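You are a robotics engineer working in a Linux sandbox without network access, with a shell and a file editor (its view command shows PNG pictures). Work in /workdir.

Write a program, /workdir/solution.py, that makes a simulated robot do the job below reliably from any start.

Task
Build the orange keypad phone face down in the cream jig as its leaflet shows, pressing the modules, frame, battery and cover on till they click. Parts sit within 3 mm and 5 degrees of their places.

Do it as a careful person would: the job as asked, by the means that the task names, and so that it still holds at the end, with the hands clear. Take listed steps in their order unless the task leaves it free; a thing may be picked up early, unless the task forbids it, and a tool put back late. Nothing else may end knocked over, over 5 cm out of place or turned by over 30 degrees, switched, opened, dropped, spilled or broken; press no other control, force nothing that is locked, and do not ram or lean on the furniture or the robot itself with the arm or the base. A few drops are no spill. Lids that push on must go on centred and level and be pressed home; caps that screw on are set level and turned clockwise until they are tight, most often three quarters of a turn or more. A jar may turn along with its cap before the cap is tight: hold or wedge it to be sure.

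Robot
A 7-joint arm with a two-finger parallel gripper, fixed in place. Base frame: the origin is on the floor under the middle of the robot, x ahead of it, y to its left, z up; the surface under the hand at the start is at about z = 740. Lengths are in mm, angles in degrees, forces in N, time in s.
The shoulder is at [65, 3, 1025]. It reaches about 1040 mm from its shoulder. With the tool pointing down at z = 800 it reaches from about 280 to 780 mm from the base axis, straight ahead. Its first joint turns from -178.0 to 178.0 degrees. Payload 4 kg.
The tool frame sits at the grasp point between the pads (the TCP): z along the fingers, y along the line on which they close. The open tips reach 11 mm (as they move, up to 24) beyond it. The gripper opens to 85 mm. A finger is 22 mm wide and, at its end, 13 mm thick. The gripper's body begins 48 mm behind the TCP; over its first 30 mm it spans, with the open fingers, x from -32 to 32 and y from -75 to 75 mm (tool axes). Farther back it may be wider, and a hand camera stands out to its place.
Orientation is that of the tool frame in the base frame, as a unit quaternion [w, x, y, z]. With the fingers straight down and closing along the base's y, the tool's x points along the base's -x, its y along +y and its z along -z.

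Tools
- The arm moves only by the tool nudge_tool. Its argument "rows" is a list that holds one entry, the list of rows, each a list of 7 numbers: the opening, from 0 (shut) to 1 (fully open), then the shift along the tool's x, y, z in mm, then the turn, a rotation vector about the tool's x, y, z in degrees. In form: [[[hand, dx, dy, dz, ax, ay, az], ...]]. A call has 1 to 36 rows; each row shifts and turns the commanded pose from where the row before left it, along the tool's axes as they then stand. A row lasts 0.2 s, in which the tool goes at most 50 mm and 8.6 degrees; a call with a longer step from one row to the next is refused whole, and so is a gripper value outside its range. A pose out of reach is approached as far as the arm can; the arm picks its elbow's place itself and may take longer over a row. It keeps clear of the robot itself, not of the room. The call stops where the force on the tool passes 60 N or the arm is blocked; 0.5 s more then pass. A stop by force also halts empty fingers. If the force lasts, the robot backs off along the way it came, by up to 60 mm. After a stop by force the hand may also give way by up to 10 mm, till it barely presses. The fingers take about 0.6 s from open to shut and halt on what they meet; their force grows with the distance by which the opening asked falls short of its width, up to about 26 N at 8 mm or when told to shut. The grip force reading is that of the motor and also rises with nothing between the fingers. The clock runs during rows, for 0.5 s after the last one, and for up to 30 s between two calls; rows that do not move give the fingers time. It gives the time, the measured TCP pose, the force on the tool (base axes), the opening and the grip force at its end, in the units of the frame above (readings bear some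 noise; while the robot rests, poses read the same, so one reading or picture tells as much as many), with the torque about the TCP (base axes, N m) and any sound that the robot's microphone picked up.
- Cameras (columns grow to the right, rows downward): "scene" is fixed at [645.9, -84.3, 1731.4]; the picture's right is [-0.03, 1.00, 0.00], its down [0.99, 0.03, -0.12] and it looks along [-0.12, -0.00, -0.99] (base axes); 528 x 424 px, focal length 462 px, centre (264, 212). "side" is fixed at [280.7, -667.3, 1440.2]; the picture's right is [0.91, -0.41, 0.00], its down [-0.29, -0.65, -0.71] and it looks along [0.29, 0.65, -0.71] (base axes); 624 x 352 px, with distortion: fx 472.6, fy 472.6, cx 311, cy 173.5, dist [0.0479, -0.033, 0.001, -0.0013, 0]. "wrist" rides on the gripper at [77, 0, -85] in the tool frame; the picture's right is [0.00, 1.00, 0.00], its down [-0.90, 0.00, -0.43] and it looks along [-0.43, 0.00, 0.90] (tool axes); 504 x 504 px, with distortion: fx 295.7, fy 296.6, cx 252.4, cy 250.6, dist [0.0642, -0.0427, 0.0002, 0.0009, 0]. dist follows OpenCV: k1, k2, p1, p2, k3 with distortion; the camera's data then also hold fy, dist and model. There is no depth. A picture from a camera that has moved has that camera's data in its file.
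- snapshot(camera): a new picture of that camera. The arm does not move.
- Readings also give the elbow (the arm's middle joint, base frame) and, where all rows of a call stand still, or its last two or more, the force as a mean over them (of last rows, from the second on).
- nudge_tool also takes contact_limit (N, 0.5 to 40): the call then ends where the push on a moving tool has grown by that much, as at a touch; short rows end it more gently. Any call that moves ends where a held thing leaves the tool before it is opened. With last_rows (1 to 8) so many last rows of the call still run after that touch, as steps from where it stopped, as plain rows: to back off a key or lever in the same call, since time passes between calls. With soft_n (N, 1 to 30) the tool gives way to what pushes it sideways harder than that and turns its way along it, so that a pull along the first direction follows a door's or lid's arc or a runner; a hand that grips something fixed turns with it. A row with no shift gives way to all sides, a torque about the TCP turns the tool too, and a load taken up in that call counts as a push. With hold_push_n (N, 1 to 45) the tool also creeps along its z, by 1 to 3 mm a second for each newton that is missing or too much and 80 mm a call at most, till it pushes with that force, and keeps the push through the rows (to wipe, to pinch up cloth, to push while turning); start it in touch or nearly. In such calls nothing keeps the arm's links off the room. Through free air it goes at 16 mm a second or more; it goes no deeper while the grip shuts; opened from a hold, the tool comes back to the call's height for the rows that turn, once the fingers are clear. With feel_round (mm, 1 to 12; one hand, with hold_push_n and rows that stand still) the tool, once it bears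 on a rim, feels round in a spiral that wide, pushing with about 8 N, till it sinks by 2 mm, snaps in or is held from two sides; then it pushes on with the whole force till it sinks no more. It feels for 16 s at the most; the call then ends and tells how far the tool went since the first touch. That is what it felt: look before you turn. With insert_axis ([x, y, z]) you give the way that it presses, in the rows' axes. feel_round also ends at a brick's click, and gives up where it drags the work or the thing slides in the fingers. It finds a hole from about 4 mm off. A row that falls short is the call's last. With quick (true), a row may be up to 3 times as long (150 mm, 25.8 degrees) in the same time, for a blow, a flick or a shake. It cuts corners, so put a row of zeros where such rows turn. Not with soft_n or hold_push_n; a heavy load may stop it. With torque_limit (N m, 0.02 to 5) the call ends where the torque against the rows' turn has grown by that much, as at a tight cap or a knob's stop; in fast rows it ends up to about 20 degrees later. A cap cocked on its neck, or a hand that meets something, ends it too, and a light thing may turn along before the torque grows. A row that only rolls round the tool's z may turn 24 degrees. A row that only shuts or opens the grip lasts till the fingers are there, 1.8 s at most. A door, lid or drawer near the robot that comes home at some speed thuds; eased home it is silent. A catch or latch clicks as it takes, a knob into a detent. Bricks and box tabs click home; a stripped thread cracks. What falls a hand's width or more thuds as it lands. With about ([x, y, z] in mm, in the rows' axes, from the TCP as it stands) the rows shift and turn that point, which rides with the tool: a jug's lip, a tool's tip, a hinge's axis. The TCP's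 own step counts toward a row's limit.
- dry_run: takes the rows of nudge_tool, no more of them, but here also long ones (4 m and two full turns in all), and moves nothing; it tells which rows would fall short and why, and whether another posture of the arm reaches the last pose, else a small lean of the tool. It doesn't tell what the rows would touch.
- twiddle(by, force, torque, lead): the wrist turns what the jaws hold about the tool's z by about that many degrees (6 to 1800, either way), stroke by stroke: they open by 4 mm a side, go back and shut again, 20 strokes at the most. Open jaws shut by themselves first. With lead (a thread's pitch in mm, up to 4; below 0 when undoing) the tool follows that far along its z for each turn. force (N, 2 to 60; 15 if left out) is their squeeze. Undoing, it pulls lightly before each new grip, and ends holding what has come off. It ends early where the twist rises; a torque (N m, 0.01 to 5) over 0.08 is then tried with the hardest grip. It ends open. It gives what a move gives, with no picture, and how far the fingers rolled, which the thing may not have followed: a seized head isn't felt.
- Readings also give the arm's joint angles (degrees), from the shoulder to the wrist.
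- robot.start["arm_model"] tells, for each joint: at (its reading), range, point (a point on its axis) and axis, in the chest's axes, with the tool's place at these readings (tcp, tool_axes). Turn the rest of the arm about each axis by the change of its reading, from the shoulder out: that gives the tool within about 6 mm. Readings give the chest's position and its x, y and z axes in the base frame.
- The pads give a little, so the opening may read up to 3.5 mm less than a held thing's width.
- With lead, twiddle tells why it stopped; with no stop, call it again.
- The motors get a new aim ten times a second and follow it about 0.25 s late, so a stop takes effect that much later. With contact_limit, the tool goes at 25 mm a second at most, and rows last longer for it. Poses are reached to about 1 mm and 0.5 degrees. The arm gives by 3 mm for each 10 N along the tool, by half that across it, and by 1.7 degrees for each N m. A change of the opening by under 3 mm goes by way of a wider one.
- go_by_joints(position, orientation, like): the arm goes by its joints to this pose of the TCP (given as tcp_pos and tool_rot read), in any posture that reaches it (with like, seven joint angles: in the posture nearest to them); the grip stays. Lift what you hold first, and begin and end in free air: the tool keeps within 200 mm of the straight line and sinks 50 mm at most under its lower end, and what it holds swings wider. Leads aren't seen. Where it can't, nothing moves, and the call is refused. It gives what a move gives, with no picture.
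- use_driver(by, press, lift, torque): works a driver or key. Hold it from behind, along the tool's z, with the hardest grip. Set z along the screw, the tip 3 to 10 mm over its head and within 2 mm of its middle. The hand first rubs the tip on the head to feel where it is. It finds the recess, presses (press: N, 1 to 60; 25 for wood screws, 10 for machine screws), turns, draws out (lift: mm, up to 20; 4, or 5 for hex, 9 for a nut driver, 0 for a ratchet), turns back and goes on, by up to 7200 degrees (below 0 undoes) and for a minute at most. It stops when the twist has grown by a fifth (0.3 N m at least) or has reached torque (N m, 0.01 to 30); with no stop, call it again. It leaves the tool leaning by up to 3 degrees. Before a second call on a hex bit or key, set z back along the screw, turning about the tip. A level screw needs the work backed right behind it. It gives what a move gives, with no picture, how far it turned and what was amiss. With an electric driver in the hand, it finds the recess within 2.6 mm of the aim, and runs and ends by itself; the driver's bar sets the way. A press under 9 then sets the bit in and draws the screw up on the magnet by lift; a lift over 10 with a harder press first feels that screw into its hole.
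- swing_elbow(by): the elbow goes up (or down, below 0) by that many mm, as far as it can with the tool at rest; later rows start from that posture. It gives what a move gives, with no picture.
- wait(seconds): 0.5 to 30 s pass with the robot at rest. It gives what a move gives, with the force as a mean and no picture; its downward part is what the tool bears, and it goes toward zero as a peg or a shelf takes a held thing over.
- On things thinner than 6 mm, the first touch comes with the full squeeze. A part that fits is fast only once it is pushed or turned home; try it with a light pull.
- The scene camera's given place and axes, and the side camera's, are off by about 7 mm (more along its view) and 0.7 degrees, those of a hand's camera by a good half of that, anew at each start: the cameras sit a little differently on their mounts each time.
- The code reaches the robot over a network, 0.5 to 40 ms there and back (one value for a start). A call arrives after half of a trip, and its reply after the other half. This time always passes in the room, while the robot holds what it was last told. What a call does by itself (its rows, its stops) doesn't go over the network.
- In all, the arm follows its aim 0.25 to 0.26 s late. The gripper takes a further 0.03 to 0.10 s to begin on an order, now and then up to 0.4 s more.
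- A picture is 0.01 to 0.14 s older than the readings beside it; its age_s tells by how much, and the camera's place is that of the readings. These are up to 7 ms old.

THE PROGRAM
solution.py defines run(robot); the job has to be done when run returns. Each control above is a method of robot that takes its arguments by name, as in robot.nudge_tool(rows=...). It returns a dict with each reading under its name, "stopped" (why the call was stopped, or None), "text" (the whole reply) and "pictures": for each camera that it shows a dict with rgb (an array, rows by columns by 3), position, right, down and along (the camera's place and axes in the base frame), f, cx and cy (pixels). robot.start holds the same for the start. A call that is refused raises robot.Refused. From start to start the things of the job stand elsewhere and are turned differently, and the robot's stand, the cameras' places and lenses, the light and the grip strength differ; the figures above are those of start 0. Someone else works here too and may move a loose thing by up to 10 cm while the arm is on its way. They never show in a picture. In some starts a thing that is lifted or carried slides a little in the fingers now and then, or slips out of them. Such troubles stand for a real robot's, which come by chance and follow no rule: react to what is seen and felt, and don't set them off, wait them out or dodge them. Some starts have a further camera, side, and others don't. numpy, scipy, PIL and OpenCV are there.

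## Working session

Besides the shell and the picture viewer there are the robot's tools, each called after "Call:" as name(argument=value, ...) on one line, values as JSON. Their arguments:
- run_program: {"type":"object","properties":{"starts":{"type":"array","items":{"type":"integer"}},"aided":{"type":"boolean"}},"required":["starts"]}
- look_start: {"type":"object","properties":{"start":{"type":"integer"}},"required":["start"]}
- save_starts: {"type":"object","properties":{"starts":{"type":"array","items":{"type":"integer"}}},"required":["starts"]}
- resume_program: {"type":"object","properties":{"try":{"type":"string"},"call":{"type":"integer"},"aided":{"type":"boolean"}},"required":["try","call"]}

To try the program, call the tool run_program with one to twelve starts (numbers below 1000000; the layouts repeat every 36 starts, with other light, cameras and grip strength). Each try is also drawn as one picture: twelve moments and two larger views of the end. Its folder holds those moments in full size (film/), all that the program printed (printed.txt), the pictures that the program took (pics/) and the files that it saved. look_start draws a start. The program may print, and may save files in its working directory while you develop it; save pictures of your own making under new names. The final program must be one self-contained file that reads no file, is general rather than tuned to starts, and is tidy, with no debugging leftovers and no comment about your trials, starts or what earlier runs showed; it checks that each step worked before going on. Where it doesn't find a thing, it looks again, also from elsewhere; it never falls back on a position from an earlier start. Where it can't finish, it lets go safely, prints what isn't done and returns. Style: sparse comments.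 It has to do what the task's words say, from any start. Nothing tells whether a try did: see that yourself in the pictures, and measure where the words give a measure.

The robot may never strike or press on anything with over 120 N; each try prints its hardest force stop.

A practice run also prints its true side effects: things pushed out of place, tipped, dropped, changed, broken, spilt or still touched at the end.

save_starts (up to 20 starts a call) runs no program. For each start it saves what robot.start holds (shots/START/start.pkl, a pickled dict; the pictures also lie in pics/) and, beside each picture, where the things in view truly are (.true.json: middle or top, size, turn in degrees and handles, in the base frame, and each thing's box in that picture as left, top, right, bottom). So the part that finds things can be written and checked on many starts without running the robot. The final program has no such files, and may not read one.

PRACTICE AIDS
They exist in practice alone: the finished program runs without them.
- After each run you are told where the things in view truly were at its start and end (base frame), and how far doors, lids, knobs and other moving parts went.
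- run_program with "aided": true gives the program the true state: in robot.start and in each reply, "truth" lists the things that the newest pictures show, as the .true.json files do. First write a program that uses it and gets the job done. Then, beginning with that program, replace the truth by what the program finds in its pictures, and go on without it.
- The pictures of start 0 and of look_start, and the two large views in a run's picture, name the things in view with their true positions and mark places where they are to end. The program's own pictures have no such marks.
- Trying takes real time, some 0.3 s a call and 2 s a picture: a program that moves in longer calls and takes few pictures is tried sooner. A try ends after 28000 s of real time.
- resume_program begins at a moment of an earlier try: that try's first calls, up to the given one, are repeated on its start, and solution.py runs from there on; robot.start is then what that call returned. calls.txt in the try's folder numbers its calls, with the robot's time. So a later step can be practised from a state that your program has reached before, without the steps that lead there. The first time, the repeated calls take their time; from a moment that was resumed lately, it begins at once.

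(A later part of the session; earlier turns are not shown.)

Call:
run_program(starts=[0,1,2,3,4,5,6,7,8,9,10,11], aided=true)

```text
start 0: the program ran to its end; ended at 202 s after 114 calls; force stops 0; side effects: none; picture: runs/018_start0/film.png
truly, at the start (base frame, mm): front housing middle [508.0, 110.0, 757.0], turned -82.0 degrees; rubber keypad middle [484.0, -231.0, 755.0], turned -91.0 degrees; display module middle [478.0, -310.0, 754.0], turned -98.0 degrees; earpiece middle [619.0, -225.0, 754.0], turned -89.0 degrees; main board middle [521.0, 21.0, 754.0], turned -84.0 degrees; round loudspeaker middle [558.0, -236.0, 755.0], turned -94.0 degrees; camera block middle [645.0, -282.0, 756.0], turned -88.0 degrees; torch lamp middle [642.0, -334.0, 756.0], turned -94.0 degrees; buzzer motor middle [669.0, -229.0, 755.0], turned -99.0 degrees; middle frame middle [592.0, -94.0, 757.0], turned -38.0 degrees; block battery middle [563.0, -316.0, 757.0], turned -90.0 degrees; battery cover middle [679.0, 43.0, 754.0], turned -82.0 degrees; shell board middle [594.0, 77.0, 746.0], turned -82.0 degrees; module board middle [576.0, -277.0, 746.0], turned -94.0 degrees; push button middle [505.0, 255.0, 757.0], turned -90.0 degrees
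truly, at the end (base frame, mm): front housing middle [508.0, 110.0, 757.0], turned -82.0 degrees; rubber keypad middle [484.0, -231.0, 755.0], turned -91.0 degrees; display module middle [478.0, -310.0, 754.0], turned -98.0 degrees; earpiece middle [619.0, -225.0, 754.0], turned -89.0 degrees; main board middle [521.0, 21.0, 754.0], turned -84.0 degrees; round loudspeaker middle [558.0, -236.0, 755.0], turned -94.0 degrees; camera block middle [645.0, -282.0, 756.0], turned -88.0 degrees; torch lamp middle [642.0, -334.0, 756.0], turned -94.0 degrees; buzzer motor middle [669.0, -229.0, 755.0], turned -99.0 degrees; middle frame middle [592.0, -94.0, 757.0], turned -38.0 degrees; block battery middle [563.0, -316.0, 757.0], turned -90.0 degrees; battery cover middle [679.0, 43.0, 754.0], turned -82.0 degrees; module board middle [576.0, -277.0, 746.0], turned -94.0 degrees; keypad phone leaflet middle [912.0, -124.0, 873.0], turned -97.0 degrees; shell board middle [594.0, 77.0, 746.0], turned -82.0 degrees

start 1: the program ran to its end; ended at 204 s after 114 calls; force stops 0; side effects: none; picture: runs/018_start1/film.png
truly, at the start (base frame, mm): front housing middle [535.0, 276.0, 757.0], turned -84.0 degrees; rubber keypad middle [484.0, -48.0, 755.0], turned -90.0 degrees; display module middle [480.0, -128.0, 754.0], turned -97.0 degrees; earpiece middle [620.0, -40.0, 754.0], turned -88.0 degrees; main board middle [544.0, 187.0, 754.0], turned -86.0 degrees; round loudspeaker middle [559.0, -52.0, 755.0], turned -93.0 degrees; camera block middle [647.0, -96.0, 756.0], turned -87.0 degrees; torch lamp middle [645.0, -148.0, 756.0], turned -93.0 degrees; buzzer motor middle [670.0, -42.0, 755.0], turned -98.0 degrees; middle frame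 middle [694.0, 292.0, 759.0], turned -84.0 degrees; block battery middle [565.0, -132.0, 757.0], turned -89.0 degrees; battery cover middle [703.0, 203.0, 754.0], turned -84.0 degrees; module board middle [577.0, -93.0, 746.0], turned -93.0 degrees; shell board middle [619.0, 240.0, 746.0], turned -84.0 degrees
truly, at the end (base frame, mm): front housing middle [535.0, 276.0, 757.0], turned -84.0 degrees; rubber keypad middle [484.0, -48.0, 755.0], turned -90.0 degrees; display module middle [480.0, -128.0, 754.0], turned -97.0 degrees; earpiece middle [620.0, -40.0, 754.0], turned -88.0 degrees; main board middle [544.0, 187.0, 754.0], turned -86.0 degrees; round loudspeaker middle [559.0, -52.0, 755.0], turned -93.0 degrees; camera block middle [647.0, -96.0, 756.0], turned -87.0 degrees; torch lamp middle [645.0, -148.0, 756.0], turned -93.0 degrees; buzzer motor middle [670.0, -42.0, 755.0], turned -98.0 degrees; middle frame middle [694.0, 292.0, 759.0], turned -84.0 degrees; block battery middle [565.0, -132.0, 757.0], turned -89.0 degrees; battery cover middle [703.0, 203.0, 754.0], turned -84.0 degrees; module board middle [577.0, -93.0, 746.0], turned -93.0 degrees; shell board middle [619.0, 240.0, 746.0], turned -84.0 degrees; keypad phone leaflet middle [928.0, 73.0, 873.0], turned -91.0 degrees

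start 2: the program ran to its end; ended at 204 s after 114 calls; force stops 0; side effects: none; picture: runs/018_start2/film.png
truly, at the start (base frame, mm): front housing middle [591.0, 239.0, 757.0], turned -91.0 degrees; rubber keypad middle [611.0, -90.0, 755.0], turned -81.0 degrees; display module middle [619.0, -170.0, 754.0], turned -88.0 degrees; earpiece middle [744.0, -62.0, 754.0], turned -79.0 degrees; main board middle [588.0, 149.0, 754.0], turned -93.0 degrees; round loudspeaker middle [686.0, -83.0, 755.0], turned -84.0 degrees; camera block middle [779.0, -113.0, 756.0], turned -78.0 degrees; torch lamp middle [784.0, -165.0, 756.0], turned -84.0 degrees; buzzer motor middle [794.0, -57.0, 755.0], turned -89.0 degrees; middle frame middle [759.0, 267.0, 757.0], turned -1.0 degrees; block battery middle [704.0, -161.0, 757.0], turned -80.0 degrees; battery cover middle [748.0, 145.0, 754.0], turned -91.0 degrees; module board middle [710.0, -120.0, 746.0], turned -84.0 degrees
truly, at the end (base frame, mm): front housing middle [591.0, 239.0, 757.0], turned -91.0 degrees; rubber keypad middle [611.0, -90.0, 755.0], turned -81.0 degrees; display module middle [619.0, -170.0, 754.0], turned -88.0 degrees; earpiece middle [744.0, -62.0, 754.0], turned -79.0 degrees; main board middle [588.0, 149.0, 754.0], turned -93.0 degrees; round loudspeaker middle [686.0, -83.0, 755.0], turned -84.0 degrees; camera block middle [779.0, -113.0, 756.0], turned -78.0 degrees; torch lamp middle [784.0, -165.0, 756.0], turned -84.0 degrees; buzzer motor middle [794.0, -57.0, 755.0], turned -89.0 degrees; middle frame middle [759.0, 267.0, 757.0], turned -1.0 degrees; block battery middle [704.0, -161.0, 757.0], turned -80.0 degrees; battery cover middle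 [748.0, 145.0, 754.0], turned -91.0 degrees; module board middle [710.0, -120.0, 746.0], turned -84.0 degrees; keypad phone leaflet middle [992.0, 115.0, 873.0], turned -84.0 degrees; shell board middle [670.0, 192.0, 746.0], turned -91.0 degrees

start 3: the program ran to its end; ended at 203 s after 114 calls; force stops 0; side effects: none; picture: runs/018_start3/film.png
truly, at the start (base frame, mm): front housing middle [530.0, 344.0, 757.0], turned -96.0 degrees; rubber keypad middle [556.0, -16.0, 755.0], turned -98.0 degrees; display module middle [541.0, -94.0, 754.0], turned -105.0 degrees; earpiece middle [692.0, -26.0, 754.0], turned -96.0 degrees; main board middle [520.0, 255.0, 754.0], turned -98.0 degrees; round loudspeaker middle [630.0, -30.0, 755.0], turned -101.0 degrees; camera block middle [711.0, -86.0, 756.0], turned -95.0 degrees; torch lamp middle [701.0, -137.0, 756.0], turned -101.0 degrees; buzzer motor middle [741.0, -36.0, 755.0], turned -106.0 degrees; middle frame middle [672.0, 120.0, 752.0], turned 69.0 degrees; block battery middle [624.0, -110.0, 757.0], turned -97.0 degrees; battery cover middle [679.0, 238.0, 754.0], turned -96.0 degrees; port bung middle [471.0, 489.0, 757.0], turned -87.0 degrees; push button middle [505.0, 455.0, 757.0], turned -90.0 degrees; fittings board middle [505.0, 515.0, 746.0], turned -90.0 degrees; charge display middle [539.0, 493.0, 757.0], turned -94.0 degrees
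truly, at the end (base frame, mm): front housing middle [530.0, 344.0, 757.0], turned -96.0 degrees; rubber keypad middle [556.0, -16.0, 755.0], turned -98.0 degrees; display module middle [541.0, -94.0, 754.0], turned -105.0 degrees; earpiece middle [692.0, -26.0, 754.0], turned -96.0 degrees; main board middle [520.0, 255.0, 754.0], turned -98.0 degrees; round loudspeaker middle [630.0, -30.0, 755.0], turned -101.0 degrees; camera block middle [711.0, -86.0, 756.0], turned -95.0 degrees; torch lamp middle [701.0, -137.0, 756.0], turned -101.0 degrees; buzzer motor middle [741.0, -36.0, 755.0], turned -106.0 degrees; middle frame middle [672.0, 120.0, 752.0], turned 69.0 degrees; block battery middle [624.0, -110.0, 757.0], turned -97.0 degrees; battery cover middle [679.0, 238.0, 754.0], turned -96.0 degrees; module board middle [642.0, -73.0, 746.0], turned -101.0 degrees; keypad phone leaflet middle [922.0, 158.0, 873.0], turned -93.0 degrees; shell board middle [605.0, 291.0, 746.0], turned -96.0 degrees

start 4: the program ran to its end; ended at 205 s after 114 calls; force stops 0; side effects: none; picture: runs/018_start4/film.png
truly, at the start (base frame, mm): front housing middle [496.0, 74.0, 757.0], turned -92.0 degrees; rubber keypad middle [470.0, -242.0, 755.0], turned -88.0 degrees; display module middle [468.0, -322.0, 754.0], turned -95.0 degrees; earpiece middle [606.0, -231.0, 754.0], turned -86.0 degrees; main board middle [493.0, -16.0, 754.0], turned -94.0 degrees; round loudspeaker middle [545.0, -244.0, 755.0], turned -91.0 degrees; camera block middle [634.0, -287.0, 756.0], turned -85.0 degrees; torch lamp middle [633.0, -338.0, 756.0], turned -91.0 degrees; buzzer motor middle [656.0, -232.0, 755.0], turned -96.0 degrees; middle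 frame middle [692.0, 61.0, 759.0], turned 50.0 degrees; block battery middle [553.0, -325.0, 757.0], turned -87.0 degrees; battery cover middle [653.0, -22.0, 754.0], turned -92.0 degrees; module board middle [564.0, -285.0, 746.0], turned -91.0 degrees; shell board middle [575.0, 26.0, 746.0], turned -92.0 degrees
truly, at the end (base frame, mm): front housing middle [496.0, 74.0, 757.0], turned -92.0 degrees; rubber keypad middle [470.0, -242.0, 755.0], turned -88.0 degrees; display module middle [468.0, -322.0, 754.0], turned -95.0 degrees; earpiece middle [606.0, -231.0, 754.0], turned -86.0 degrees; main board middle [493.0, -16.0, 754.0], turned -94.0 degrees; round loudspeaker middle [545.0, -244.0, 755.0], turned -91.0 degrees; camera block middle [634.0, -287.0, 756.0], turned -85.0 degrees; torch lamp middle [633.0, -338.0, 756.0], turned -91.0 degrees; buzzer motor middle [656.0, -232.0, 755.0], turned -96.0 degrees; middle frame middle [692.0, 61.0, 759.0], turned 50.0 degrees; block battery middle [553.0, -325.0, 757.0], turned -87.0 degrees; battery cover middle [653.0, -22.0, 754.0], turned -92.0 degrees; module board middle [564.0, -285.0, 746.0], turned -91.0 degrees; keypad phone leaflet middle [908.0, -174.0, 873.0], turned -91.0 degrees; shell board middle [575.0, 26.0, 746.0], turned -92.0 degrees

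start 5: the program ran to its end; ended at 202 s after 114 calls; force stops 0; side effects: none; picture: runs/018_start5/film.png
truly, at the start (base frame, mm): front housing middle [537.0, 259.0, 757.0], turned -90.0 degrees; rubber keypad middle [575.0, -101.0, 755.0], turned -76.0 degrees; display module middle [590.0, -180.0, 754.0], turned -83.0 degrees; earpiece middle [704.0, -60.0, 754.0], turned -74.0 degrees; main board middle [537.0, 169.0, 754.0], turned -92.0 degrees; round loudspeaker middle [648.0, -86.0, 755.0], turned -79.0 degrees; camera block middle [744.0, -108.0, 756.0], turned -73.0 degrees; torch lamp middle [754.0, -159.0, 756.0], turned -79.0 degrees; buzzer motor middle [753.0, -50.0, 755.0], turned -84.0 degrees; middle frame middle [653.0, 90.0, 755.0], turned 62.0 degrees; block battery middle [674.0, -163.0, 757.0], turned -75.0 degrees; battery cover middle [697.0, 169.0, 754.0], turned -90.0 degrees; module board middle [676.0, -122.0, 746.0], turned -79.0 degrees
truly, at the end (base frame, mm): front housing middle [537.0, 259.0, 757.0], turned -90.0 degrees; rubber keypad middle [575.0, -101.0, 755.0], turned -76.0 degrees; display module middle [590.0, -180.0, 754.0], turned -83.0 degrees; earpiece middle [704.0, -60.0, 754.0], turned -74.0 degrees; main board middle [537.0, 169.0, 754.0], turned -92.0 degrees; round loudspeaker middle [648.0, -86.0, 755.0], turned -79.0 degrees; camera block middle [744.0, -108.0, 756.0], turned -73.0 degrees; torch lamp middle [754.0, -159.0, 756.0], turned -79.0 degrees; buzzer motor middle [753.0, -50.0, 755.0], turned -84.0 degrees; middle frame middle [653.0, 90.0, 755.0], turned 62.0 degrees; block battery middle [674.0, -163.0, 757.0], turned -75.0 degrees; battery cover middle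 [697.0, 169.0, 754.0], turned -90.0 degrees; module board middle [676.0, -122.0, 746.0], turned -79.0 degrees; keypad phone leaflet middle [993.0, 87.0, 873.0], turned -80.0 degrees; shell board middle [617.0, 214.0, 746.0], turned -90.0 degrees

start 6: the program ran to its end; ended at 202 s after 114 calls; force stops 0; side effects: none; picture: runs/018_start6/film.png
truly, at the start (base frame, mm): front housing middle [497.0, 233.0, 757.0], turned -90.0 degrees; rubber keypad middle [413.0, -155.0, 755.0], turned -88.0 degrees; display module middle [412.0, -235.0, 754.0], turned -95.0 degrees; earpiece middle [548.0, -142.0, 754.0], turned -86.0 degrees; main board middle [498.0, 143.0, 754.0], turned -92.0 degrees; round loudspeaker middle [488.0, -156.0, 755.0], turned -91.0 degrees; camera block middle [578.0, -197.0, 756.0], turned -85.0 degrees; torch lamp middle [577.0, -249.0, 756.0], turned -91.0 degrees; buzzer motor middle [598.0, -142.0, 755.0], turned -96.0 degrees; middle frame middle [421.0, 13.0, 754.0], turned 55.0 degrees; block battery middle [497.0, -236.0, 757.0], turned -87.0 degrees; battery cover middle [658.0, 144.0, 754.0], turned -90.0 degrees; module board middle [508.0, -196.0, 746.0], turned -91.0 degrees
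truly, at the end (base frame, mm): front housing middle [497.0, 233.0, 757.0], turned -90.0 degrees; rubber keypad middle [413.0, -155.0, 755.0], turned -88.0 degrees; display module middle [412.0, -235.0, 754.0], turned -95.0 degrees; earpiece middle [548.0, -142.0, 754.0], turned -86.0 degrees; main board middle [498.0, 143.0, 754.0], turned -92.0 degrees; round loudspeaker middle [488.0, -156.0, 755.0], turned -91.0 degrees; camera block middle [578.0, -197.0, 756.0], turned -85.0 degrees; torch lamp middle [577.0, -249.0, 756.0], turned -91.0 degrees; buzzer motor middle [598.0, -142.0, 755.0], turned -96.0 degrees; middle frame middle [421.0, 13.0, 754.0], turned 55.0 degrees; block battery middle [497.0, -236.0, 757.0], turned -87.0 degrees; battery cover middle [658.0, 144.0, 754.0], turned -90.0 degrees; module board middle [508.0, -196.0, 746.0], turned -91.0 degrees; keypad phone leaflet middle [868.0, 3.0, 873.0], turned -84.0 degrees; shell board middle [578.0, 189.0, 746.0], turned -90.0 degrees

start 7: the program ran to its end; ended at 205 s after 114 calls; force stops 0; side effects: none; picture: runs/018_start7/film.png
truly, at the start (base frame, mm): front housing middle [603.0, 194.0, 757.0], turned -85.0 degrees; rubber keypad middle [586.0, -160.0, 755.0], turned -87.0 degrees; display module middle [585.0, -240.0, 754.0], turned -94.0 degrees; earpiece middle [721.0, -145.0, 754.0], turned -85.0 degrees; main board middle [610.0, 105.0, 754.0], turned -87.0 degrees; round loudspeaker middle [661.0, -160.0, 755.0], turned -90.0 degrees; camera block middle [751.0, -201.0, 756.0], turned -84.0 degrees; torch lamp middle [750.0, -253.0, 756.0], turned -90.0 degrees; buzzer motor middle [771.0, -146.0, 755.0], turned -95.0 degrees; middle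 frame middle [776.0, 252.0, 754.0], turned -80.0 degrees; block battery middle [670.0, -240.0, 757.0], turned -86.0 degrees; battery cover middle [770.0, 117.0, 754.0], turned -85.0 degrees; shell board middle [687.0, 156.0, 746.0], turned -85.0 degrees; module board middle [681.0, -200.0, 746.0], turned -90.0 degrees; port bung middle [571.0, 389.0, 757.0], turned -87.0 degrees
truly, at the end (base frame, mm): front housing middle [603.0, 194.0, 757.0], turned -85.0 degrees; rubber keypad middle [586.0, -160.0, 755.0], turned -87.0 degrees; display module middle [585.0, -240.0, 754.0], turned -94.0 degrees; earpiece middle [721.0, -145.0, 754.0], turned -85.0 degrees; main board middle [610.0, 105.0, 754.0], turned -87.0 degrees; round loudspeaker middle [661.0, -160.0, 755.0], turned -90.0 degrees; camera block middle [751.0, -201.0, 756.0], turned -84.0 degrees; torch lamp middle [750.0, -253.0, 756.0], turned -90.0 degrees; buzzer motor middle [771.0, -146.0, 755.0], turned -95.0 degrees; middle frame middle [776.0, 252.0, 754.0], turned -80.0 degrees; block battery middle [670.0, -240.0, 757.0], turned -86.0 degrees; battery cover middle [770.0, 117.0, 754.0], turned -85.0 degrees; module board middle [681.0, -200.0, 746.0], turned -90.0 degrees; keypad phone leaflet middle [1005.0, -7.0, 873.0], turned -100.0 degrees; shell board middle [687.0, 156.0, 746.0], turned -85.0 degrees

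start 8: the program ran to its end; ended at 204 s after 114 calls; force stops 0; side effects: none; picture: runs/018_start8/film.png
truly, at the start (base frame, mm): front housing middle [582.0, 256.0, 757.0], turned -99.0 degrees; rubber keypad middle [595.0, -87.0, 755.0], turned -98.0 degrees; display module middle [580.0, -165.0, 754.0], turned -105.0 degrees; earpiece middle [731.0, -97.0, 754.0], turned -96.0 degrees; main board middle [568.0, 167.0, 754.0], turned -101.0 degrees; round loudspeaker middle [669.0, -101.0, 755.0], turned -101.0 degrees; camera block middle [750.0, -157.0, 756.0], turned -95.0 degrees; torch lamp middle [740.0, -208.0, 756.0], turned -101.0 degrees; buzzer motor middle [780.0, -107.0, 755.0], turned -106.0 degrees; middle frame middle [524.0, 117.0, 755.0], turned 104.0 degrees; block battery middle [664.0, -181.0, 757.0], turned -97.0 degrees; battery cover middle [726.0, 142.0, 754.0], turned -99.0 degrees; push button middle [555.0, 405.0, 757.0], turned -90.0 degrees; port bung middle [521.0, 439.0, 757.0], turned -87.0 degrees; shell board middle [654.0, 199.0, 746.0], turned -99.0 degrees; charge display middle [589.0, 443.0, 757.0], turned -94.0 degrees
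truly, at the end (base frame, mm): front housing middle [582.0, 256.0, 757.0], turned -99.0 degrees; rubber keypad middle [595.0, -87.0, 755.0], turned -98.0 degrees; display module middle [580.0, -165.0, 754.0], turned -105.0 degrees; earpiece middle [731.0, -97.0, 754.0], turned -96.0 degrees; main board middle [568.0, 167.0, 754.0], turned -101.0 degrees; round loudspeaker middle [669.0, -101.0, 755.0], turned -101.0 degrees; camera block middle [750.0, -157.0, 756.0], turned -95.0 degrees; torch lamp middle [740.0, -208.0, 756.0], turned -101.0 degrees; buzzer motor middle [780.0, -107.0, 755.0], turned -106.0 degrees; middle frame middle [524.0, 117.0, 755.0], turned 104.0 degrees; block battery middle [664.0, -181.0, 757.0], turned -97.0 degrees; battery cover middle [726.0, 142.0, 754.0], turned -99.0 degrees; module board middle [681.0, -144.0, 746.0], turned -101.0 degrees; keypad phone leaflet middle [1000.0, 12.0, 873.0], turned -89.0 degrees; shell board middle [654.0, 199.0, 746.0], turned -99.0 degrees

start 9: the program ran to its end; ended at 205 s after 114 calls; force stops 0; side effects: none; picture: runs/018_start9/film.png
truly, at the start (base frame, mm): front housing middle [515.0, 332.0, 757.0], turned -96.0 degrees; rubber keypad middle [515.0, -63.0, 755.0], turned -88.0 degrees; display module middle [513.0, -143.0, 754.0], turned -95.0 degrees; earpiece middle [651.0, -52.0, 754.0], turned -86.0 degrees; main board middle [505.0, 243.0, 754.0], turned -98.0 degrees; round loudspeaker middle [590.0, -65.0, 755.0], turned -91.0 degrees; camera block middle [679.0, -107.0, 756.0], turned -85.0 degrees; torch lamp middle [678.0, -159.0, 756.0], turned -91.0 degrees; buzzer motor middle [701.0, -53.0, 755.0], turned -96.0 degrees; middle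 frame middle [704.0, 79.0, 751.0], turned 29.0 degrees; block battery middle [598.0, -145.0, 757.0], turned -87.0 degrees; battery cover middle [664.0, 225.0, 754.0], turned -96.0 degrees; shell board middle [590.0, 279.0, 746.0], turned -96.0 degrees; module board middle [609.0, -106.0, 746.0], turned -91.0 degrees
truly, at the end (base frame, mm): front housing middle [515.0, 332.0, 757.0], turned -96.0 degrees; rubber keypad middle [515.0, -63.0, 755.0], turned -88.0 degrees; display module middle [513.0, -143.0, 754.0], turned -95.0 degrees; earpiece middle [651.0, -52.0, 754.0], turned -86.0 degrees; main board middle [505.0, 243.0, 754.0], turned -98.0 degrees; round loudspeaker middle [590.0, -65.0, 755.0], turned -91.0 degrees; camera block middle [679.0, -107.0, 756.0], turned -85.0 degrees; torch lamp middle [678.0, -159.0, 756.0], turned -91.0 degrees; buzzer motor middle [701.0, -53.0, 755.0], turned -96.0 degrees; middle frame middle [704.0, 79.0, 751.0], turned 29.0 degrees; block battery middle [598.0, -145.0, 757.0], turned -87.0 degrees; battery cover middle [664.0, 225.0, 754.0], turned -96.0 degrees; module board middle [609.0, -106.0, 746.0], turned -91.0 degrees; keypad phone leaflet middle [932.0, 109.0, 873.0], turned -96.0 degrees; shell board middle [590.0, 279.0, 746.0], turned -96.0 degrees

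start 10: the program ran to its end; ended at 203 s after 114 calls; force stops 0; side effects: none; picture: runs/018_start10/film.png
truly, at the start (base frame, mm): front housing middle [560.0, 318.0, 757.0], turned -86.0 degrees; rubber keypad middle [561.0, -36.0, 755.0], turned -87.0 degrees; display module middle [561.0, -116.0, 754.0], turned -94.0 degrees; earpiece middle [696.0, -20.0, 754.0], turned -85.0 degrees; main board middle [566.0, 228.0, 754.0], turned -88.0 degrees; round loudspeaker middle [636.0, -35.0, 755.0], turned -90.0 degrees; camera block middle [726.0, -75.0, 756.0], turned -84.0 degrees; torch lamp middle [726.0, -127.0, 756.0], turned -90.0 degrees; buzzer motor middle [746.0, -20.0, 755.0], turned -95.0 degrees; middle frame middle [707.0, 92.0, 754.0], turned -31.0 degrees; block battery middle [646.0, -115.0, 757.0], turned -86.0 degrees; battery cover middle [726.0, 239.0, 754.0], turned -86.0 degrees; module board middle [656.0, -75.0, 746.0], turned -90.0 degrees
truly, at the end (base frame, mm): front housing middle [560.0, 318.0, 757.0], turned -86.0 degrees; rubber keypad middle [561.0, -36.0, 755.0], turned -87.0 degrees; display module middle [561.0, -116.0, 754.0], turned -94.0 degrees; earpiece middle [696.0, -20.0, 754.0], turned -85.0 degrees; main board middle [566.0, 228.0, 754.0], turned -88.0 degrees; round loudspeaker middle [636.0, -35.0, 755.0], turned -90.0 degrees; camera block middle [726.0, -75.0, 756.0], turned -84.0 degrees; torch lamp middle [726.0, -127.0, 756.0], turned -90.0 degrees; buzzer motor middle [746.0, -20.0, 755.0], turned -95.0 degrees; middle frame middle [707.0, 92.0, 754.0], turned -31.0 degrees; block battery middle [646.0, -115.0, 757.0], turned -86.0 degrees; battery cover middle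 [726.0, 239.0, 754.0], turned -86.0 degrees; module board middle [656.0, -75.0, 746.0], turned -90.0 degrees; keypad phone leaflet middle [990.0, 32.0, 873.0], turned -96.0 degrees; shell board middle [643.0, 279.0, 746.0], turned -86.0 degrees

start 11: the program ran to its end; ended at 204 s after 114 calls; force stops 0; side effects: none; picture: runs/018_start11/film.png
truly, at the start (base frame, mm): front housing middle [507.0, 169.0, 757.0], turned -93.0 degrees; rubber keypad middle [524.0, -174.0, 755.0], turned -102.0 degrees; display module middle [503.0, -251.0, 754.0], turned -109.0 degrees; earpiece middle [658.0, -195.0, 754.0], turned -100.0 degrees; main board middle [502.0, 79.0, 754.0], turned -95.0 degrees; round loudspeaker middle [596.0, -194.0, 755.0], turned -105.0 degrees; camera block middle [672.0, -256.0, 756.0], turned -99.0 degrees; torch lamp middle [659.0, -306.0, 756.0], turned -105.0 degrees; buzzer motor middle [706.0, -209.0, 755.0], turned -110.0 degrees; middle frame middle [633.0, -31.0, 754.0], turned -113.0 degrees; block battery middle [585.0, -274.0, 757.0], turned -101.0 degrees; battery cover middle [662.0, 70.0, 754.0], turned -93.0 degrees; shell board middle [585.0, 119.0, 746.0], turned -93.0 degrees; module board middle [605.0, -238.0, 746.0], turned -105.0 degrees
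truly, at the end (base frame, mm): front housing middle [507.0, 169.0, 757.0], turned -93.0 degrees; rubber keypad middle [524.0, -174.0, 755.0], turned -102.0 degrees; display module middle [503.0, -251.0, 754.0], turned -109.0 degrees; earpiece middle [658.0, -195.0, 754.0], turned -100.0 degrees; main board middle [502.0, 79.0, 754.0], turned -95.0 degrees; round loudspeaker middle [596.0, -194.0, 755.0], turned -105.0 degrees; camera block middle [672.0, -256.0, 756.0], turned -99.0 degrees; torch lamp middle [659.0, -306.0, 756.0], turned -105.0 degrees; buzzer motor middle [706.0, -209.0, 755.0], turned -110.0 degrees; middle frame middle [633.0, -31.0, 754.0], turned -113.0 degrees; block battery middle [585.0, -274.0, 757.0], turned -101.0 degrees; battery cover middle [662.0, 70.0, 754.0], turned -93.0 degrees; module board middle [605.0, -238.0, 746.0], turned -105.0 degrees; keypad phone leaflet middle [900.0, 12.0, 873.0], turned -98.0 degrees; shell board middle [585.0, 119.0, 746.0], turned -93.0 degrees
```

Call:
run_program(starts=[12,13,14,15,16,17,18,19,20,21,22,23], aided=true)

```text
start 12: the program ran to its end; ended at 201 s after 114 calls; force stops 0; side effects: none; picture: runs/019_start12/film.png
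truly, at the start (base frame, mm): front housing middle [494.0, 229.0, 757.0], turned -87.0 degrees; rubber keypad middle [558.0, -152.0, 755.0], turned -92.0 degrees; display module middle [550.0, -232.0, 754.0], turned -99.0 degrees; earpiece middle [694.0, -150.0, 754.0], turned -90.0 degrees; main board middle [498.0, 139.0, 754.0], turned -89.0 degrees; round loudspeaker middle [632.0, -159.0, 755.0], turned -95.0 degrees; camera block middle [718.0, -207.0, 756.0], turned -89.0 degrees; torch lamp middle [714.0, -259.0, 756.0], turned -95.0 degrees; buzzer motor middle [743.0, -154.0, 755.0], turned -100.0 degrees; middle frame middle [532.0, -1.0, 757.0], turned 132.0 degrees; block battery middle [635.0, -240.0, 757.0], turned -91.0 degrees; battery cover middle [658.0, 147.0, 754.0], turned -87.0 degrees; module board middle [649.0, -201.0, 746.0], turned -95.0 degrees
truly, at the end (base frame, mm): front housing middle [494.0, 229.0, 757.0], turned -87.0 degrees; rubber keypad middle [558.0, -152.0, 755.0], turned -92.0 degrees; display module middle [550.0, -232.0, 754.0], turned -99.0 degrees; earpiece middle [694.0, -150.0, 754.0], turned -90.0 degrees; main board middle [498.0, 139.0, 754.0], turned -89.0 degrees; round loudspeaker middle [632.0, -159.0, 755.0], turned -95.0 degrees; camera block middle [718.0, -207.0, 756.0], turned -89.0 degrees; torch lamp middle [714.0, -259.0, 756.0], turned -95.0 degrees; buzzer motor middle [743.0, -154.0, 755.0], turned -100.0 degrees; middle frame middle [532.0, -1.0, 757.0], turned 132.0 degrees; block battery middle [635.0, -240.0, 757.0], turned -91.0 degrees; battery cover middle [658.0, 147.0, 754.0], turned -87.0 degrees; module board middle [649.0, -201.0, 746.0], turned -95.0 degrees; keypad phone leaflet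 middle [938.0, -54.0, 873.0], turned -85.0 degrees; shell board middle [576.0, 188.0, 746.0], turned -87.0 degrees

start 13: the program ran to its end; ended at 201 s after 114 calls; force stops 0; side effects: none; picture: runs/019_start13/film.png
truly, at the start (base frame, mm): front housing middle [571.0, 243.0, 757.0], turned -92.0 degrees; rubber keypad middle [551.0, -105.0, 755.0], turned -75.0 degrees; display module middle [568.0, -183.0, 754.0], turned -82.0 degrees; earpiece middle [680.0, -61.0, 754.0], turned -73.0 degrees; main board middle [567.0, 153.0, 754.0], turned -94.0 degrees; round loudspeaker middle [624.0, -89.0, 755.0], turned -78.0 degrees; camera block middle [721.0, -109.0, 756.0], turned -72.0 degrees; torch lamp middle [732.0, -160.0, 756.0], turned -78.0 degrees; buzzer motor middle [728.0, -51.0, 755.0], turned -83.0 degrees; middle frame middle [765.0, 225.0, 757.0], turned 76.0 degrees; block battery middle [651.0, -165.0, 757.0], turned -74.0 degrees; battery cover middle [727.0, 148.0, 754.0], turned -92.0 degrees; module board middle [652.0, -124.0, 746.0], turned -78.0 degrees; shell board middle [649.0, 195.0, 746.0], turned -92.0 degrees
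truly, at the end (base frame, mm): front housing middle [571.0, 243.0, 757.0], turned -92.0 degrees; rubber keypad middle [551.0, -105.0, 755.0], turned -75.0 degrees; display module middle [568.0, -183.0, 754.0], turned -82.0 degrees; earpiece middle [680.0, -61.0, 754.0], turned -73.0 degrees; main board middle [567.0, 153.0, 754.0], turned -94.0 degrees; round loudspeaker middle [624.0, -89.0, 755.0], turned -78.0 degrees; camera block middle [721.0, -109.0, 756.0], turned -72.0 degrees; torch lamp middle [732.0, -160.0, 756.0], turned -78.0 degrees; buzzer motor middle [728.0, -51.0, 755.0], turned -83.0 degrees; middle frame middle [765.0, 225.0, 757.0], turned 76.0 degrees; block battery middle [651.0, -165.0, 757.0], turned -74.0 degrees; battery cover middle [727.0, 148.0, 754.0], turned -92.0 degrees; module board middle [652.0, -124.0, 746.0], turned -78.0 degrees; shell board middle [649.0, 195.0, 746.0], turned -92.0 degrees; keypad phone leaflet middle [1002.0, 48.0, 873.0], turned -94.0 degrees

start 14: the program ran to its end; ended at 204 s after 114 calls; force stops 0; side effects: none; picture: runs/019_start14/film.png
truly, at the start (base frame, mm): front housing middle [537.0, 120.0, 757.0], turned -91.0 degrees; rubber keypad middle [496.0, -277.0, 755.0], turned -88.0 degrees; display module middle [495.0, -357.0, 754.0], turned -95.0 degrees; earpiece middle [631.0, -264.0, 754.0], turned -86.0 degrees; main board middle [535.0, 30.0, 754.0], turned -93.0 degrees; round loudspeaker middle [571.0, -278.0, 755.0], turned -91.0 degrees; camera block middle [660.0, -319.0, 756.0], turned -85.0 degrees; torch lamp middle [660.0, -371.0, 756.0], turned -91.0 degrees; buzzer motor middle [681.0, -264.0, 755.0], turned -96.0 degrees; middle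 frame middle [469.0, -104.0, 753.0], turned -159.0 degrees; block battery middle [580.0, -358.0, 757.0], turned -87.0 degrees; battery cover middle [695.0, 26.0, 754.0], turned -91.0 degrees; push button middle [505.0, 255.0, 757.0], turned -90.0 degrees; shell board middle [616.0, 73.0, 746.0], turned -91.0 degrees; charge display middle [539.0, 293.0, 757.0], turned -94.0 degrees; port bung middle [471.0, 289.0, 757.0], turned -87.0 degrees
truly, at the end (base frame, mm): front housing middle [537.0, 120.0, 757.0], turned -91.0 degrees; rubber keypad middle [496.0, -277.0, 755.0], turned -88.0 degrees; display module middle [495.0, -357.0, 754.0], turned -95.0 degrees; earpiece middle [631.0, -264.0, 754.0], turned -86.0 degrees; main board middle [535.0, 30.0, 754.0], turned -93.0 degrees; round loudspeaker middle [571.0, -278.0, 755.0], turned -91.0 degrees; camera block middle [660.0, -319.0, 756.0], turned -85.0 degrees; torch lamp middle [660.0, -371.0, 756.0], turned -91.0 degrees; buzzer motor middle [681.0, -264.0, 755.0], turned -96.0 degrees; middle frame middle [469.0, -104.0, 753.0], turned -159.0 degrees; block battery middle [580.0, -358.0, 757.0], turned -87.0 degrees; battery cover middle [695.0, 26.0, 754.0], turned -91.0 degrees; module board middle [590.0, -318.0, 746.0], turned -91.0 degrees; keypad phone leaflet middle [940.0, -126.0, 873.0], turned -81.0 degrees; shell board middle [616.0, 73.0, 746.0], turned -91.0 degrees

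start 15: the program ran to its end; ended at 205 s after 114 calls; force stops 0; side effects: none; picture: runs/019_start15/film.png
truly, at the start (base frame, mm): front housing middle [576.0, 240.0, 757.0], turned -92.0 degrees; rubber keypad middle [595.0, -124.0, 755.0], turned -79.0 degrees; display module middle [606.0, -203.0, 754.0], turned -86.0 degrees; earpiece middle [726.0, -90.0, 754.0], turned -77.0 degrees; main board middle [572.0, 150.0, 754.0], turned -94.0 degrees; round loudspeaker middle [669.0, -114.0, 755.0], turned -82.0 degrees; camera block middle [764.0, -141.0, 756.0], turned -76.0 degrees; torch lamp middle [771.0, -192.0, 756.0], turned -82.0 degrees; buzzer motor middle [776.0, -83.0, 755.0], turned -87.0 degrees; middle frame middle [732.0, 284.0, 753.0], turned 91.0 degrees; block battery middle [690.0, -191.0, 757.0], turned -78.0 degrees; battery cover middle [732.0, 143.0, 754.0], turned -92.0 degrees; shell board middle [654.0, 192.0, 746.0], turned -92.0 degrees; push button middle [555.0, 405.0, 757.0], turned -90.0 degrees; port bung middle [521.0, 439.0, 757.0], turned -87.0 degrees; charge display middle [589.0, 443.0, 757.0], turned -94.0 degrees
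truly, at the end (base frame, mm): front housing middle [576.0, 240.0, 757.0], turned -92.0 degrees; rubber keypad middle [595.0, -124.0, 755.0], turned -79.0 degrees; display module middle [606.0, -203.0, 754.0], turned -86.0 degrees; earpiece middle [726.0, -90.0, 754.0], turned -77.0 degrees; main board middle [572.0, 150.0, 754.0], turned -94.0 degrees; round loudspeaker middle [669.0, -114.0, 755.0], turned -82.0 degrees; camera block middle [764.0, -141.0, 756.0], turned -76.0 degrees; torch lamp middle [771.0, -192.0, 756.0], turned -82.0 degrees; buzzer motor middle [776.0, -83.0, 755.0], turned -87.0 degrees; middle frame middle [732.0, 284.0, 753.0], turned 91.0 degrees; block battery middle [690.0, -191.0, 757.0], turned -78.0 degrees; battery cover middle [732.0, 143.0, 754.0], turned -92.0 degrees; module board middle [694.0, -150.0, 746.0], turned -82.0 degrees; keypad phone leaflet middle [967.0, -8.0, 873.0], turned -89.0 degrees; shell board middle [654.0, 192.0, 746.0], turned -92.0 degrees

start 16: the program ran to its end; ended at 204 s after 114 calls; force stops 0; side effects: none; picture: runs/019_start16/film.png
truly, at the start (base frame, mm): front housing middle [610.0, 183.0, 757.0], turned -90.0 degrees; rubber keypad middle [559.0, -170.0, 755.0], turned -86.0 degrees; display module middle [560.0, -250.0, 754.0], turned -93.0 degrees; earpiece middle [693.0, -153.0, 754.0], turned -84.0 degrees; main board middle [609.0, 93.0, 754.0], turned -92.0 degrees; round loudspeaker middle [634.0, -169.0, 755.0], turned -89.0 degrees; camera block middle [724.0, -207.0, 756.0], turned -83.0 degrees; torch lamp middle [725.0, -259.0, 756.0], turned -89.0 degrees; buzzer motor middle [743.0, -152.0, 755.0], turned -94.0 degrees; middle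 frame middle [791.0, 182.0, 759.0], turned -55.0 degrees; block battery middle [645.0, -249.0, 757.0], turned -85.0 degrees; battery cover middle [769.0, 91.0, 754.0], turned -90.0 degrees; push button middle [605.0, 305.0, 757.0], turned -90.0 degrees; port bung middle [571.0, 339.0, 757.0], turned -87.0 degrees; charge display middle [639.0, 343.0, 757.0], turned -94.0 degrees; fittings board middle [605.0, 365.0, 746.0], turned -90.0 degrees
truly, at the end (base frame, mm): front housing middle [610.0, 183.0, 757.0], turned -90.0 degrees; rubber keypad middle [559.0, -170.0, 755.0], turned -86.0 degrees; display module middle [560.0, -250.0, 754.0], turned -93.0 degrees; earpiece middle [693.0, -153.0, 754.0], turned -84.0 degrees; main board middle [609.0, 93.0, 754.0], turned -92.0 degrees; round loudspeaker middle [634.0, -169.0, 755.0], turned -89.0 degrees; camera block middle [724.0, -207.0, 756.0], turned -83.0 degrees; torch lamp middle [725.0, -259.0, 756.0], turned -89.0 degrees; buzzer motor middle [743.0, -152.0, 755.0], turned -94.0 degrees; middle frame middle [791.0, 182.0, 759.0], turned -55.0 degrees; block battery middle [645.0, -249.0, 757.0], turned -85.0 degrees; battery cover middle [769.0, 91.0, 754.0], turned -90.0 degrees; module board middle [654.0, -208.0, 746.0], turned -89.0 degrees; keypad phone leaflet middle [1042.0, -120.0, 873.0], turned -93.0 degrees; shell board middle [689.0, 137.0, 746.0], turned -90.0 degrees

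start 17: the program ran to its end; ended at 202 s after 114 calls; force stops 0; side effects: none; picture: runs/019_start17/film.png
truly, at the start (base frame, mm): front housing middle [565.0, 155.0, 757.0], turned -90.0 degrees; rubber keypad middle [538.0, -161.0, 755.0], turned -92.0 degrees; display module middle [531.0, -241.0, 754.0], turned -99.0 degrees; earpiece middle [674.0, -158.0, 754.0], turned -90.0 degrees; main board middle [565.0, 65.0, 754.0], turned -92.0 degrees; round loudspeaker middle [613.0, -167.0, 755.0], turned -95.0 degrees; camera block middle [699.0, -215.0, 756.0], turned -89.0 degrees; torch lamp middle [695.0, -267.0, 756.0], turned -95.0 degrees; buzzer motor middle [723.0, -162.0, 755.0], turned -100.0 degrees; middle frame middle [607.0, -6.0, 754.0], turned 70.0 degrees; block battery middle [616.0, -248.0, 757.0], turned -91.0 degrees; battery cover middle [725.0, 65.0, 754.0], turned -90.0 degrees; shell board middle [645.0, 110.0, 746.0], turned -90.0 degrees; push button middle [555.0, 305.0, 757.0], turned -90.0 degrees; port bung middle [521.0, 339.0, 757.0], turned -87.0 degrees; charge display middle [589.0, 343.0, 757.0], turned -94.0 degrees
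truly, at the end (base frame, mm): front housing middle [565.0, 155.0, 757.0], turned -90.0 degrees; rubber keypad middle [538.0, -161.0, 755.0], turned -92.0 degrees; display module middle [531.0, -241.0, 754.0], turned -99.0 degrees; earpiece middle [674.0, -158.0, 754.0], turned -90.0 degrees; main board middle [565.0, 65.0, 754.0], turned -92.0 degrees; round loudspeaker middle [613.0, -167.0, 755.0], turned -95.0 degrees; camera block middle [699.0, -215.0, 756.0], turned -89.0 degrees; torch lamp middle [695.0, -267.0, 756.0], turned -95.0 degrees; buzzer motor middle [723.0, -162.0, 755.0], turned -100.0 degrees; middle frame middle [607.0, -6.0, 754.0], turned 70.0 degrees; block battery middle [616.0, -248.0, 757.0], turned -91.0 degrees; battery cover middle [725.0, 65.0, 754.0], turned -90.0 degrees; module board middle [629.0, -209.0, 746.0], turned -95.0 degrees; shell board middle [645.0, 110.0, 746.0], turned -90.0 degrees; keypad phone leaflet middle [989.0, 9.0, 873.0], turned -96.0 degrees

start 18: the program ran to its end; ended at 203 s after 114 calls; force stops 0; side effects: none; picture: runs/019_start18/film.png
truly, at the start (base frame, mm): front housing middle [647.0, 281.0, 757.0], turned -97.0 degrees; rubber keypad middle [596.0, -66.0, 755.0], turned -92.0 degrees; display module middle [589.0, -145.0, 754.0], turned -99.0 degrees; earpiece middle [732.0, -62.0, 754.0], turned -90.0 degrees; main board middle [636.0, 192.0, 754.0], turned -99.0 degrees; round loudspeaker middle [671.0, -72.0, 755.0], turned -95.0 degrees; camera block middle [757.0, -120.0, 756.0], turned -89.0 degrees; torch lamp middle [753.0, -171.0, 756.0], turned -95.0 degrees; buzzer motor middle [782.0, -67.0, 755.0], turned -100.0 degrees; middle frame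 middle [629.0, 114.0, 758.0], turned 17.0 degrees; block battery middle [674.0, -153.0, 757.0], turned -91.0 degrees; battery cover middle [795.0, 172.0, 754.0], turned -97.0 degrees; module board middle [688.0, -114.0, 746.0], turned -95.0 degrees
truly, at the end (base frame, mm): front housing middle [647.0, 281.0, 757.0], turned -97.0 degrees; rubber keypad middle [596.0, -66.0, 755.0], turned -92.0 degrees; display module middle [589.0, -145.0, 754.0], turned -99.0 degrees; earpiece middle [732.0, -62.0, 754.0], turned -90.0 degrees; main board middle [636.0, 192.0, 754.0], turned -99.0 degrees; round loudspeaker middle [671.0, -72.0, 755.0], turned -95.0 degrees; camera block middle [757.0, -120.0, 756.0], turned -89.0 degrees; torch lamp middle [753.0, -171.0, 756.0], turned -95.0 degrees; buzzer motor middle [782.0, -67.0, 755.0], turned -100.0 degrees; middle frame middle [629.0, 114.0, 758.0], turned 17.0 degrees; block battery middle [674.0, -153.0, 757.0], turned -91.0 degrees; battery cover middle [795.0, 172.0, 754.0], turned -97.0 degrees; module board middle [688.0, -114.0, 746.0], turned -95.0 degrees; keypad phone leaflet middle [1030.0, 12.0, 873.0], turned -86.0 degrees; shell board middle [721.0, 226.0, 746.0], turned -97.0 degrees

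start 19: the program ran to its end; ended at 206 s after 114 calls; force stops 0; side effects: none; picture: runs/019_start19/film.png
truly, at the start (base frame, mm): front housing middle [580.0, 234.0, 757.0], turned -102.0 degrees; rubber keypad middle [593.0, -159.0, 755.0], turned -85.0 degrees; display module middle [595.0, -239.0, 754.0], turned -92.0 degrees; earpiece middle [728.0, -140.0, 754.0], turned -83.0 degrees; main board middle [562.0, 146.0, 754.0], turned -104.0 degrees; round loudspeaker middle [668.0, -157.0, 755.0], turned -88.0 degrees; camera block middle [759.0, -195.0, 756.0], turned -82.0 degrees; torch lamp middle [761.0, -247.0, 756.0], turned -88.0 degrees; buzzer motor middle [778.0, -139.0, 755.0], turned -93.0 degrees; middle frame middle [773.0, 213.0, 759.0], turned -175.0 degrees; block battery middle [680.0, -237.0, 757.0], turned -84.0 degrees; battery cover middle [719.0, 113.0, 754.0], turned -102.0 degrees; shell board middle [650.0, 173.0, 746.0], turned -102.0 degrees; push button middle [555.0, 355.0, 757.0], turned -90.0 degrees; port bung middle [521.0, 389.0, 757.0], turned -87.0 degrees; charge display middle [589.0, 393.0, 757.0], turned -94.0 degrees
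truly, at the end (base frame, mm): front housing middle [580.0, 234.0, 757.0], turned -102.0 degrees; rubber keypad middle [593.0, -159.0, 755.0], turned -85.0 degrees; display module middle [595.0, -239.0, 754.0], turned -92.0 degrees; earpiece middle [728.0, -140.0, 754.0], turned -83.0 degrees; main board middle [562.0, 146.0, 754.0], turned -104.0 degrees; round loudspeaker middle [668.0, -157.0, 755.0], turned -88.0 degrees; camera block middle [759.0, -195.0, 756.0], turned -82.0 degrees; torch lamp middle [761.0, -247.0, 756.0], turned -88.0 degrees; buzzer motor middle [778.0, -139.0, 755.0], turned -93.0 degrees; middle frame middle [773.0, 213.0, 759.0], turned -175.0 degrees; block battery middle [680.0, -237.0, 757.0], turned -84.0 degrees; battery cover middle [719.0, 113.0, 754.0], turned -102.0 degrees; module board middle [689.0, -196.0, 746.0], turned -88.0 degrees; keypad phone leaflet middle [987.0, -70.0, 873.0], turned -86.0 degrees; shell board middle [650.0, 173.0, 746.0], turned -102.0 degrees

start 20: the program ran to its end; ended at 206 s after 114 calls; force stops 0; side effects: none; picture: runs/019_start20/film.png
truly, at the start (base frame, mm): front housing middle [515.0, 155.0, 757.0], turned -90.0 degrees; rubber keypad middle [488.0, -206.0, 755.0], turned -94.0 degrees; display module middle [478.0, -285.0, 754.0], turned -101.0 degrees; earpiece middle [624.0, -207.0, 754.0], turned -92.0 degrees; main board middle [515.0, 65.0, 754.0], turned -92.0 degrees; round loudspeaker middle [562.0, -215.0, 755.0], turned -97.0 degrees; camera block middle [647.0, -265.0, 756.0], turned -91.0 degrees; torch lamp middle [641.0, -317.0, 756.0], turned -97.0 degrees; buzzer motor middle [673.0, -213.0, 755.0], turned -102.0 degrees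; middle frame middle [497.0, -27.0, 756.0], turned -136.0 degrees; block battery middle [563.0, -295.0, 757.0], turned -93.0 degrees; battery cover middle [675.0, 65.0, 754.0], turned -90.0 degrees; module board middle [577.0, -257.0, 746.0], turned -97.0 degrees; shell board middle [595.0, 110.0, 746.0], turned -90.0 degrees
truly, at the end (base frame, mm): front housing middle [515.0, 155.0, 757.0], turned -90.0 degrees; rubber keypad middle [488.0, -206.0, 755.0], turned -94.0 degrees; display module middle [478.0, -285.0, 754.0], turned -101.0 degrees; earpiece middle [624.0, -207.0, 754.0], turned -92.0 degrees; main board middle [515.0, 65.0, 754.0], turned -92.0 degrees; round loudspeaker middle [562.0, -215.0, 755.0], turned -97.0 degrees; camera block middle [647.0, -265.0, 756.0], turned -91.0 degrees; torch lamp middle [641.0, -317.0, 756.0], turned -97.0 degrees; buzzer motor middle [673.0, -213.0, 755.0], turned -102.0 degrees; middle frame middle [497.0, -27.0, 756.0], turned -136.0 degrees; block battery middle [563.0, -295.0, 757.0], turned -93.0 degrees; battery cover middle [675.0, 65.0, 754.0], turned -90.0 degrees; module board middle [577.0, -257.0, 746.0], turned -97.0 degrees; keypad phone leaflet middle [910.0, -28.0, 873.0], turned -77.0 degrees; shell board middle [595.0, 110.0, 746.0], turned -90.0 degrees

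start 21: the program ran to its end; ended at 202 s after 114 calls; force stops 0; side effects: none; picture: runs/019_start21/film.png
truly, at the start (base frame, mm): front housing middle [557.0, 165.0, 757.0], turned -90.0 degrees; rubber keypad middle [547.0, -229.0, 755.0], turned -83.0 degrees; display module middle [552.0, -309.0, 754.0], turned -90.0 degrees; earpiece middle [681.0, -205.0, 754.0], turned -81.0 degrees; main board middle [557.0, 75.0, 754.0], turned -92.0 degrees; round loudspeaker middle [622.0, -224.0, 755.0], turned -86.0 degrees; camera block middle [714.0, -258.0, 756.0], turned -80.0 degrees; torch lamp middle [717.0, -310.0, 756.0], turned -86.0 degrees; buzzer motor middle [730.0, -202.0, 755.0], turned -91.0 degrees; middle frame middle [632.0, -21.0, 755.0], turned 4.0 degrees; block battery middle [637.0, -303.0, 757.0], turned -82.0 degrees; battery cover middle [717.0, 76.0, 754.0], turned -90.0 degrees; push button middle [555.0, 305.0, 757.0], turned -90.0 degrees; port bung middle [521.0, 339.0, 757.0], turned -87.0 degrees; charge display middle [589.0, 343.0, 757.0], turned -94.0 degrees; fittings board middle [555.0, 365.0, 746.0], turned -90.0 degrees
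truly, at the end (base frame, mm): front housing middle [557.0, 165.0, 757.0], turned -90.0 degrees; rubber keypad middle [547.0, -229.0, 755.0], turned -83.0 degrees; display module middle [552.0, -309.0, 754.0], turned -90.0 degrees; earpiece middle [681.0, -205.0, 754.0], turned -81.0 degrees; main board middle [557.0, 75.0, 754.0], turned -92.0 degrees; round loudspeaker middle [622.0, -224.0, 755.0], turned -86.0 degrees; camera block middle [714.0, -258.0, 756.0], turned -80.0 degrees; torch lamp middle [717.0, -310.0, 756.0], turned -86.0 degrees; buzzer motor middle [730.0, -202.0, 755.0], turned -91.0 degrees; middle frame middle [632.0, -21.0, 755.0], turned 4.0 degrees; block battery middle [637.0, -303.0, 757.0], turned -82.0 degrees; battery cover middle [717.0, 76.0, 754.0], turned -90.0 degrees; module board middle [644.0, -263.0, 746.0], turned -86.0 degrees; keypad phone leaflet middle [988.0, -36.0, 873.0], turned -78.0 degrees; shell board middle [637.0, 120.0, 746.0], turned -90.0 degrees

start 22: the program ran to its end; ended at 204 s after 114 calls; force stops 0; side effects: none; picture: runs/019_start22/film.png
truly, at the start (base frame, mm): front housing middle [519.0, 185.0, 757.0], turned -86.0 degrees; rubber keypad middle [477.0, -195.0, 755.0], turned -90.0 degrees; display module middle [473.0, -275.0, 754.0], turned -97.0 degrees; earpiece middle [613.0, -188.0, 754.0], turned -88.0 degrees; main board middle [525.0, 96.0, 754.0], turned -88.0 degrees; round loudspeaker middle [552.0, -200.0, 755.0], turned -93.0 degrees; camera block middle [640.0, -245.0, 756.0], turned -87.0 degrees; torch lamp middle [637.0, -297.0, 756.0], turned -93.0 degrees; buzzer motor middle [663.0, -191.0, 755.0], turned -98.0 degrees; middle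 frame middle [654.0, -56.0, 755.0], turned 131.0 degrees; block battery middle [558.0, -280.0, 757.0], turned -89.0 degrees; battery cover middle [684.0, 106.0, 754.0], turned -86.0 degrees; module board middle [570.0, -241.0, 746.0], turned -93.0 degrees
truly, at the end (base frame, mm): front housing middle [519.0, 185.0, 757.0], turned -86.0 degrees; rubber keypad middle [477.0, -195.0, 755.0], turned -90.0 degrees; display module middle [473.0, -275.0, 754.0], turned -97.0 degrees; earpiece middle [613.0, -188.0, 754.0], turned -88.0 degrees; main board middle [525.0, 96.0, 754.0], turned -88.0 degrees; round loudspeaker middle [552.0, -200.0, 755.0], turned -93.0 degrees; camera block middle [640.0, -245.0, 756.0], turned -87.0 degrees; torch lamp middle [637.0, -297.0, 756.0], turned -93.0 degrees; buzzer motor middle [663.0, -191.0, 755.0], turned -98.0 degrees; middle frame middle [654.0, -56.0, 755.0], turned 131.0 degrees; block battery middle [558.0, -280.0, 757.0], turned -89.0 degrees; battery cover middle [684.0, 106.0, 754.0], turned -86.0 degrees; module board middle [570.0, -241.0, 746.0], turned -93.0 degrees; shell board middle [602.0, 146.0, 746.0], turned -86.0 degrees; keypad phone leaflet middle [946.0, -13.0, 873.0], turned -98.0 degrees

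start 23: the program ran to its end; ended at 203 s after 114 calls; force stops 0; side effects: none; picture: runs/019_start23/film.png
truly, at the start (base frame, mm): front housing middle [544.0, 293.0, 757.0], turned -90.0 degrees; rubber keypad middle [514.0, -127.0, 755.0], turned -86.0 degrees; display module middle [515.0, -207.0, 754.0], turned -93.0 degrees; earpiece middle [649.0, -110.0, 754.0], turned -84.0 degrees; main board middle [543.0, 203.0, 754.0], turned -92.0 degrees; round loudspeaker middle [589.0, -126.0, 755.0], turned -89.0 degrees; camera block middle [679.0, -165.0, 756.0], turned -83.0 degrees; torch lamp middle [680.0, -217.0, 756.0], turned -89.0 degrees; buzzer motor middle [699.0, -110.0, 755.0], turned -94.0 degrees; middle frame middle [707.0, 47.0, 752.0], turned 36.0 degrees; block battery middle [600.0, -206.0, 757.0], turned -85.0 degrees; battery cover middle [703.0, 202.0, 754.0], turned -90.0 degrees; port bung middle [521.0, 439.0, 757.0], turned -87.0 degrees; push button middle [555.0, 405.0, 757.0], turned -90.0 degrees; charge display middle [589.0, 443.0, 757.0], turned -94.0 degrees; fittings board middle [555.0, 465.0, 746.0], turned -90.0 degrees
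truly, at the end (base frame, mm): front housing middle [544.0, 293.0, 757.0], turned -90.0 degrees; rubber keypad middle [514.0, -127.0, 755.0], turned -86.0 degrees; display module middle [515.0, -207.0, 754.0], turned -93.0 degrees; earpiece middle [649.0, -110.0, 754.0], turned -84.0 degrees; main board middle [543.0, 203.0, 754.0], turned -92.0 degrees; round loudspeaker middle [589.0, -126.0, 755.0], turned -89.0 degrees; camera block middle [679.0, -165.0, 756.0], turned -83.0 degrees; torch lamp middle [680.0, -217.0, 756.0], turned -89.0 degrees; buzzer motor middle [699.0, -110.0, 755.0], turned -94.0 degrees; middle frame middle [707.0, 47.0, 752.0], turned 36.0 degrees; block battery middle [600.0, -206.0, 757.0], turned -85.0 degrees; battery cover middle [703.0, 202.0, 754.0], turned -90.0 degrees; module board middle [609.0, -166.0, 746.0], turned -89.0 degrees; keypad phone leaflet middle [949.0, 63.0, 873.0], turned -89.0 degrees; shell board middle [624.0, 248.0, 746.0], turned -90.0 degrees
```

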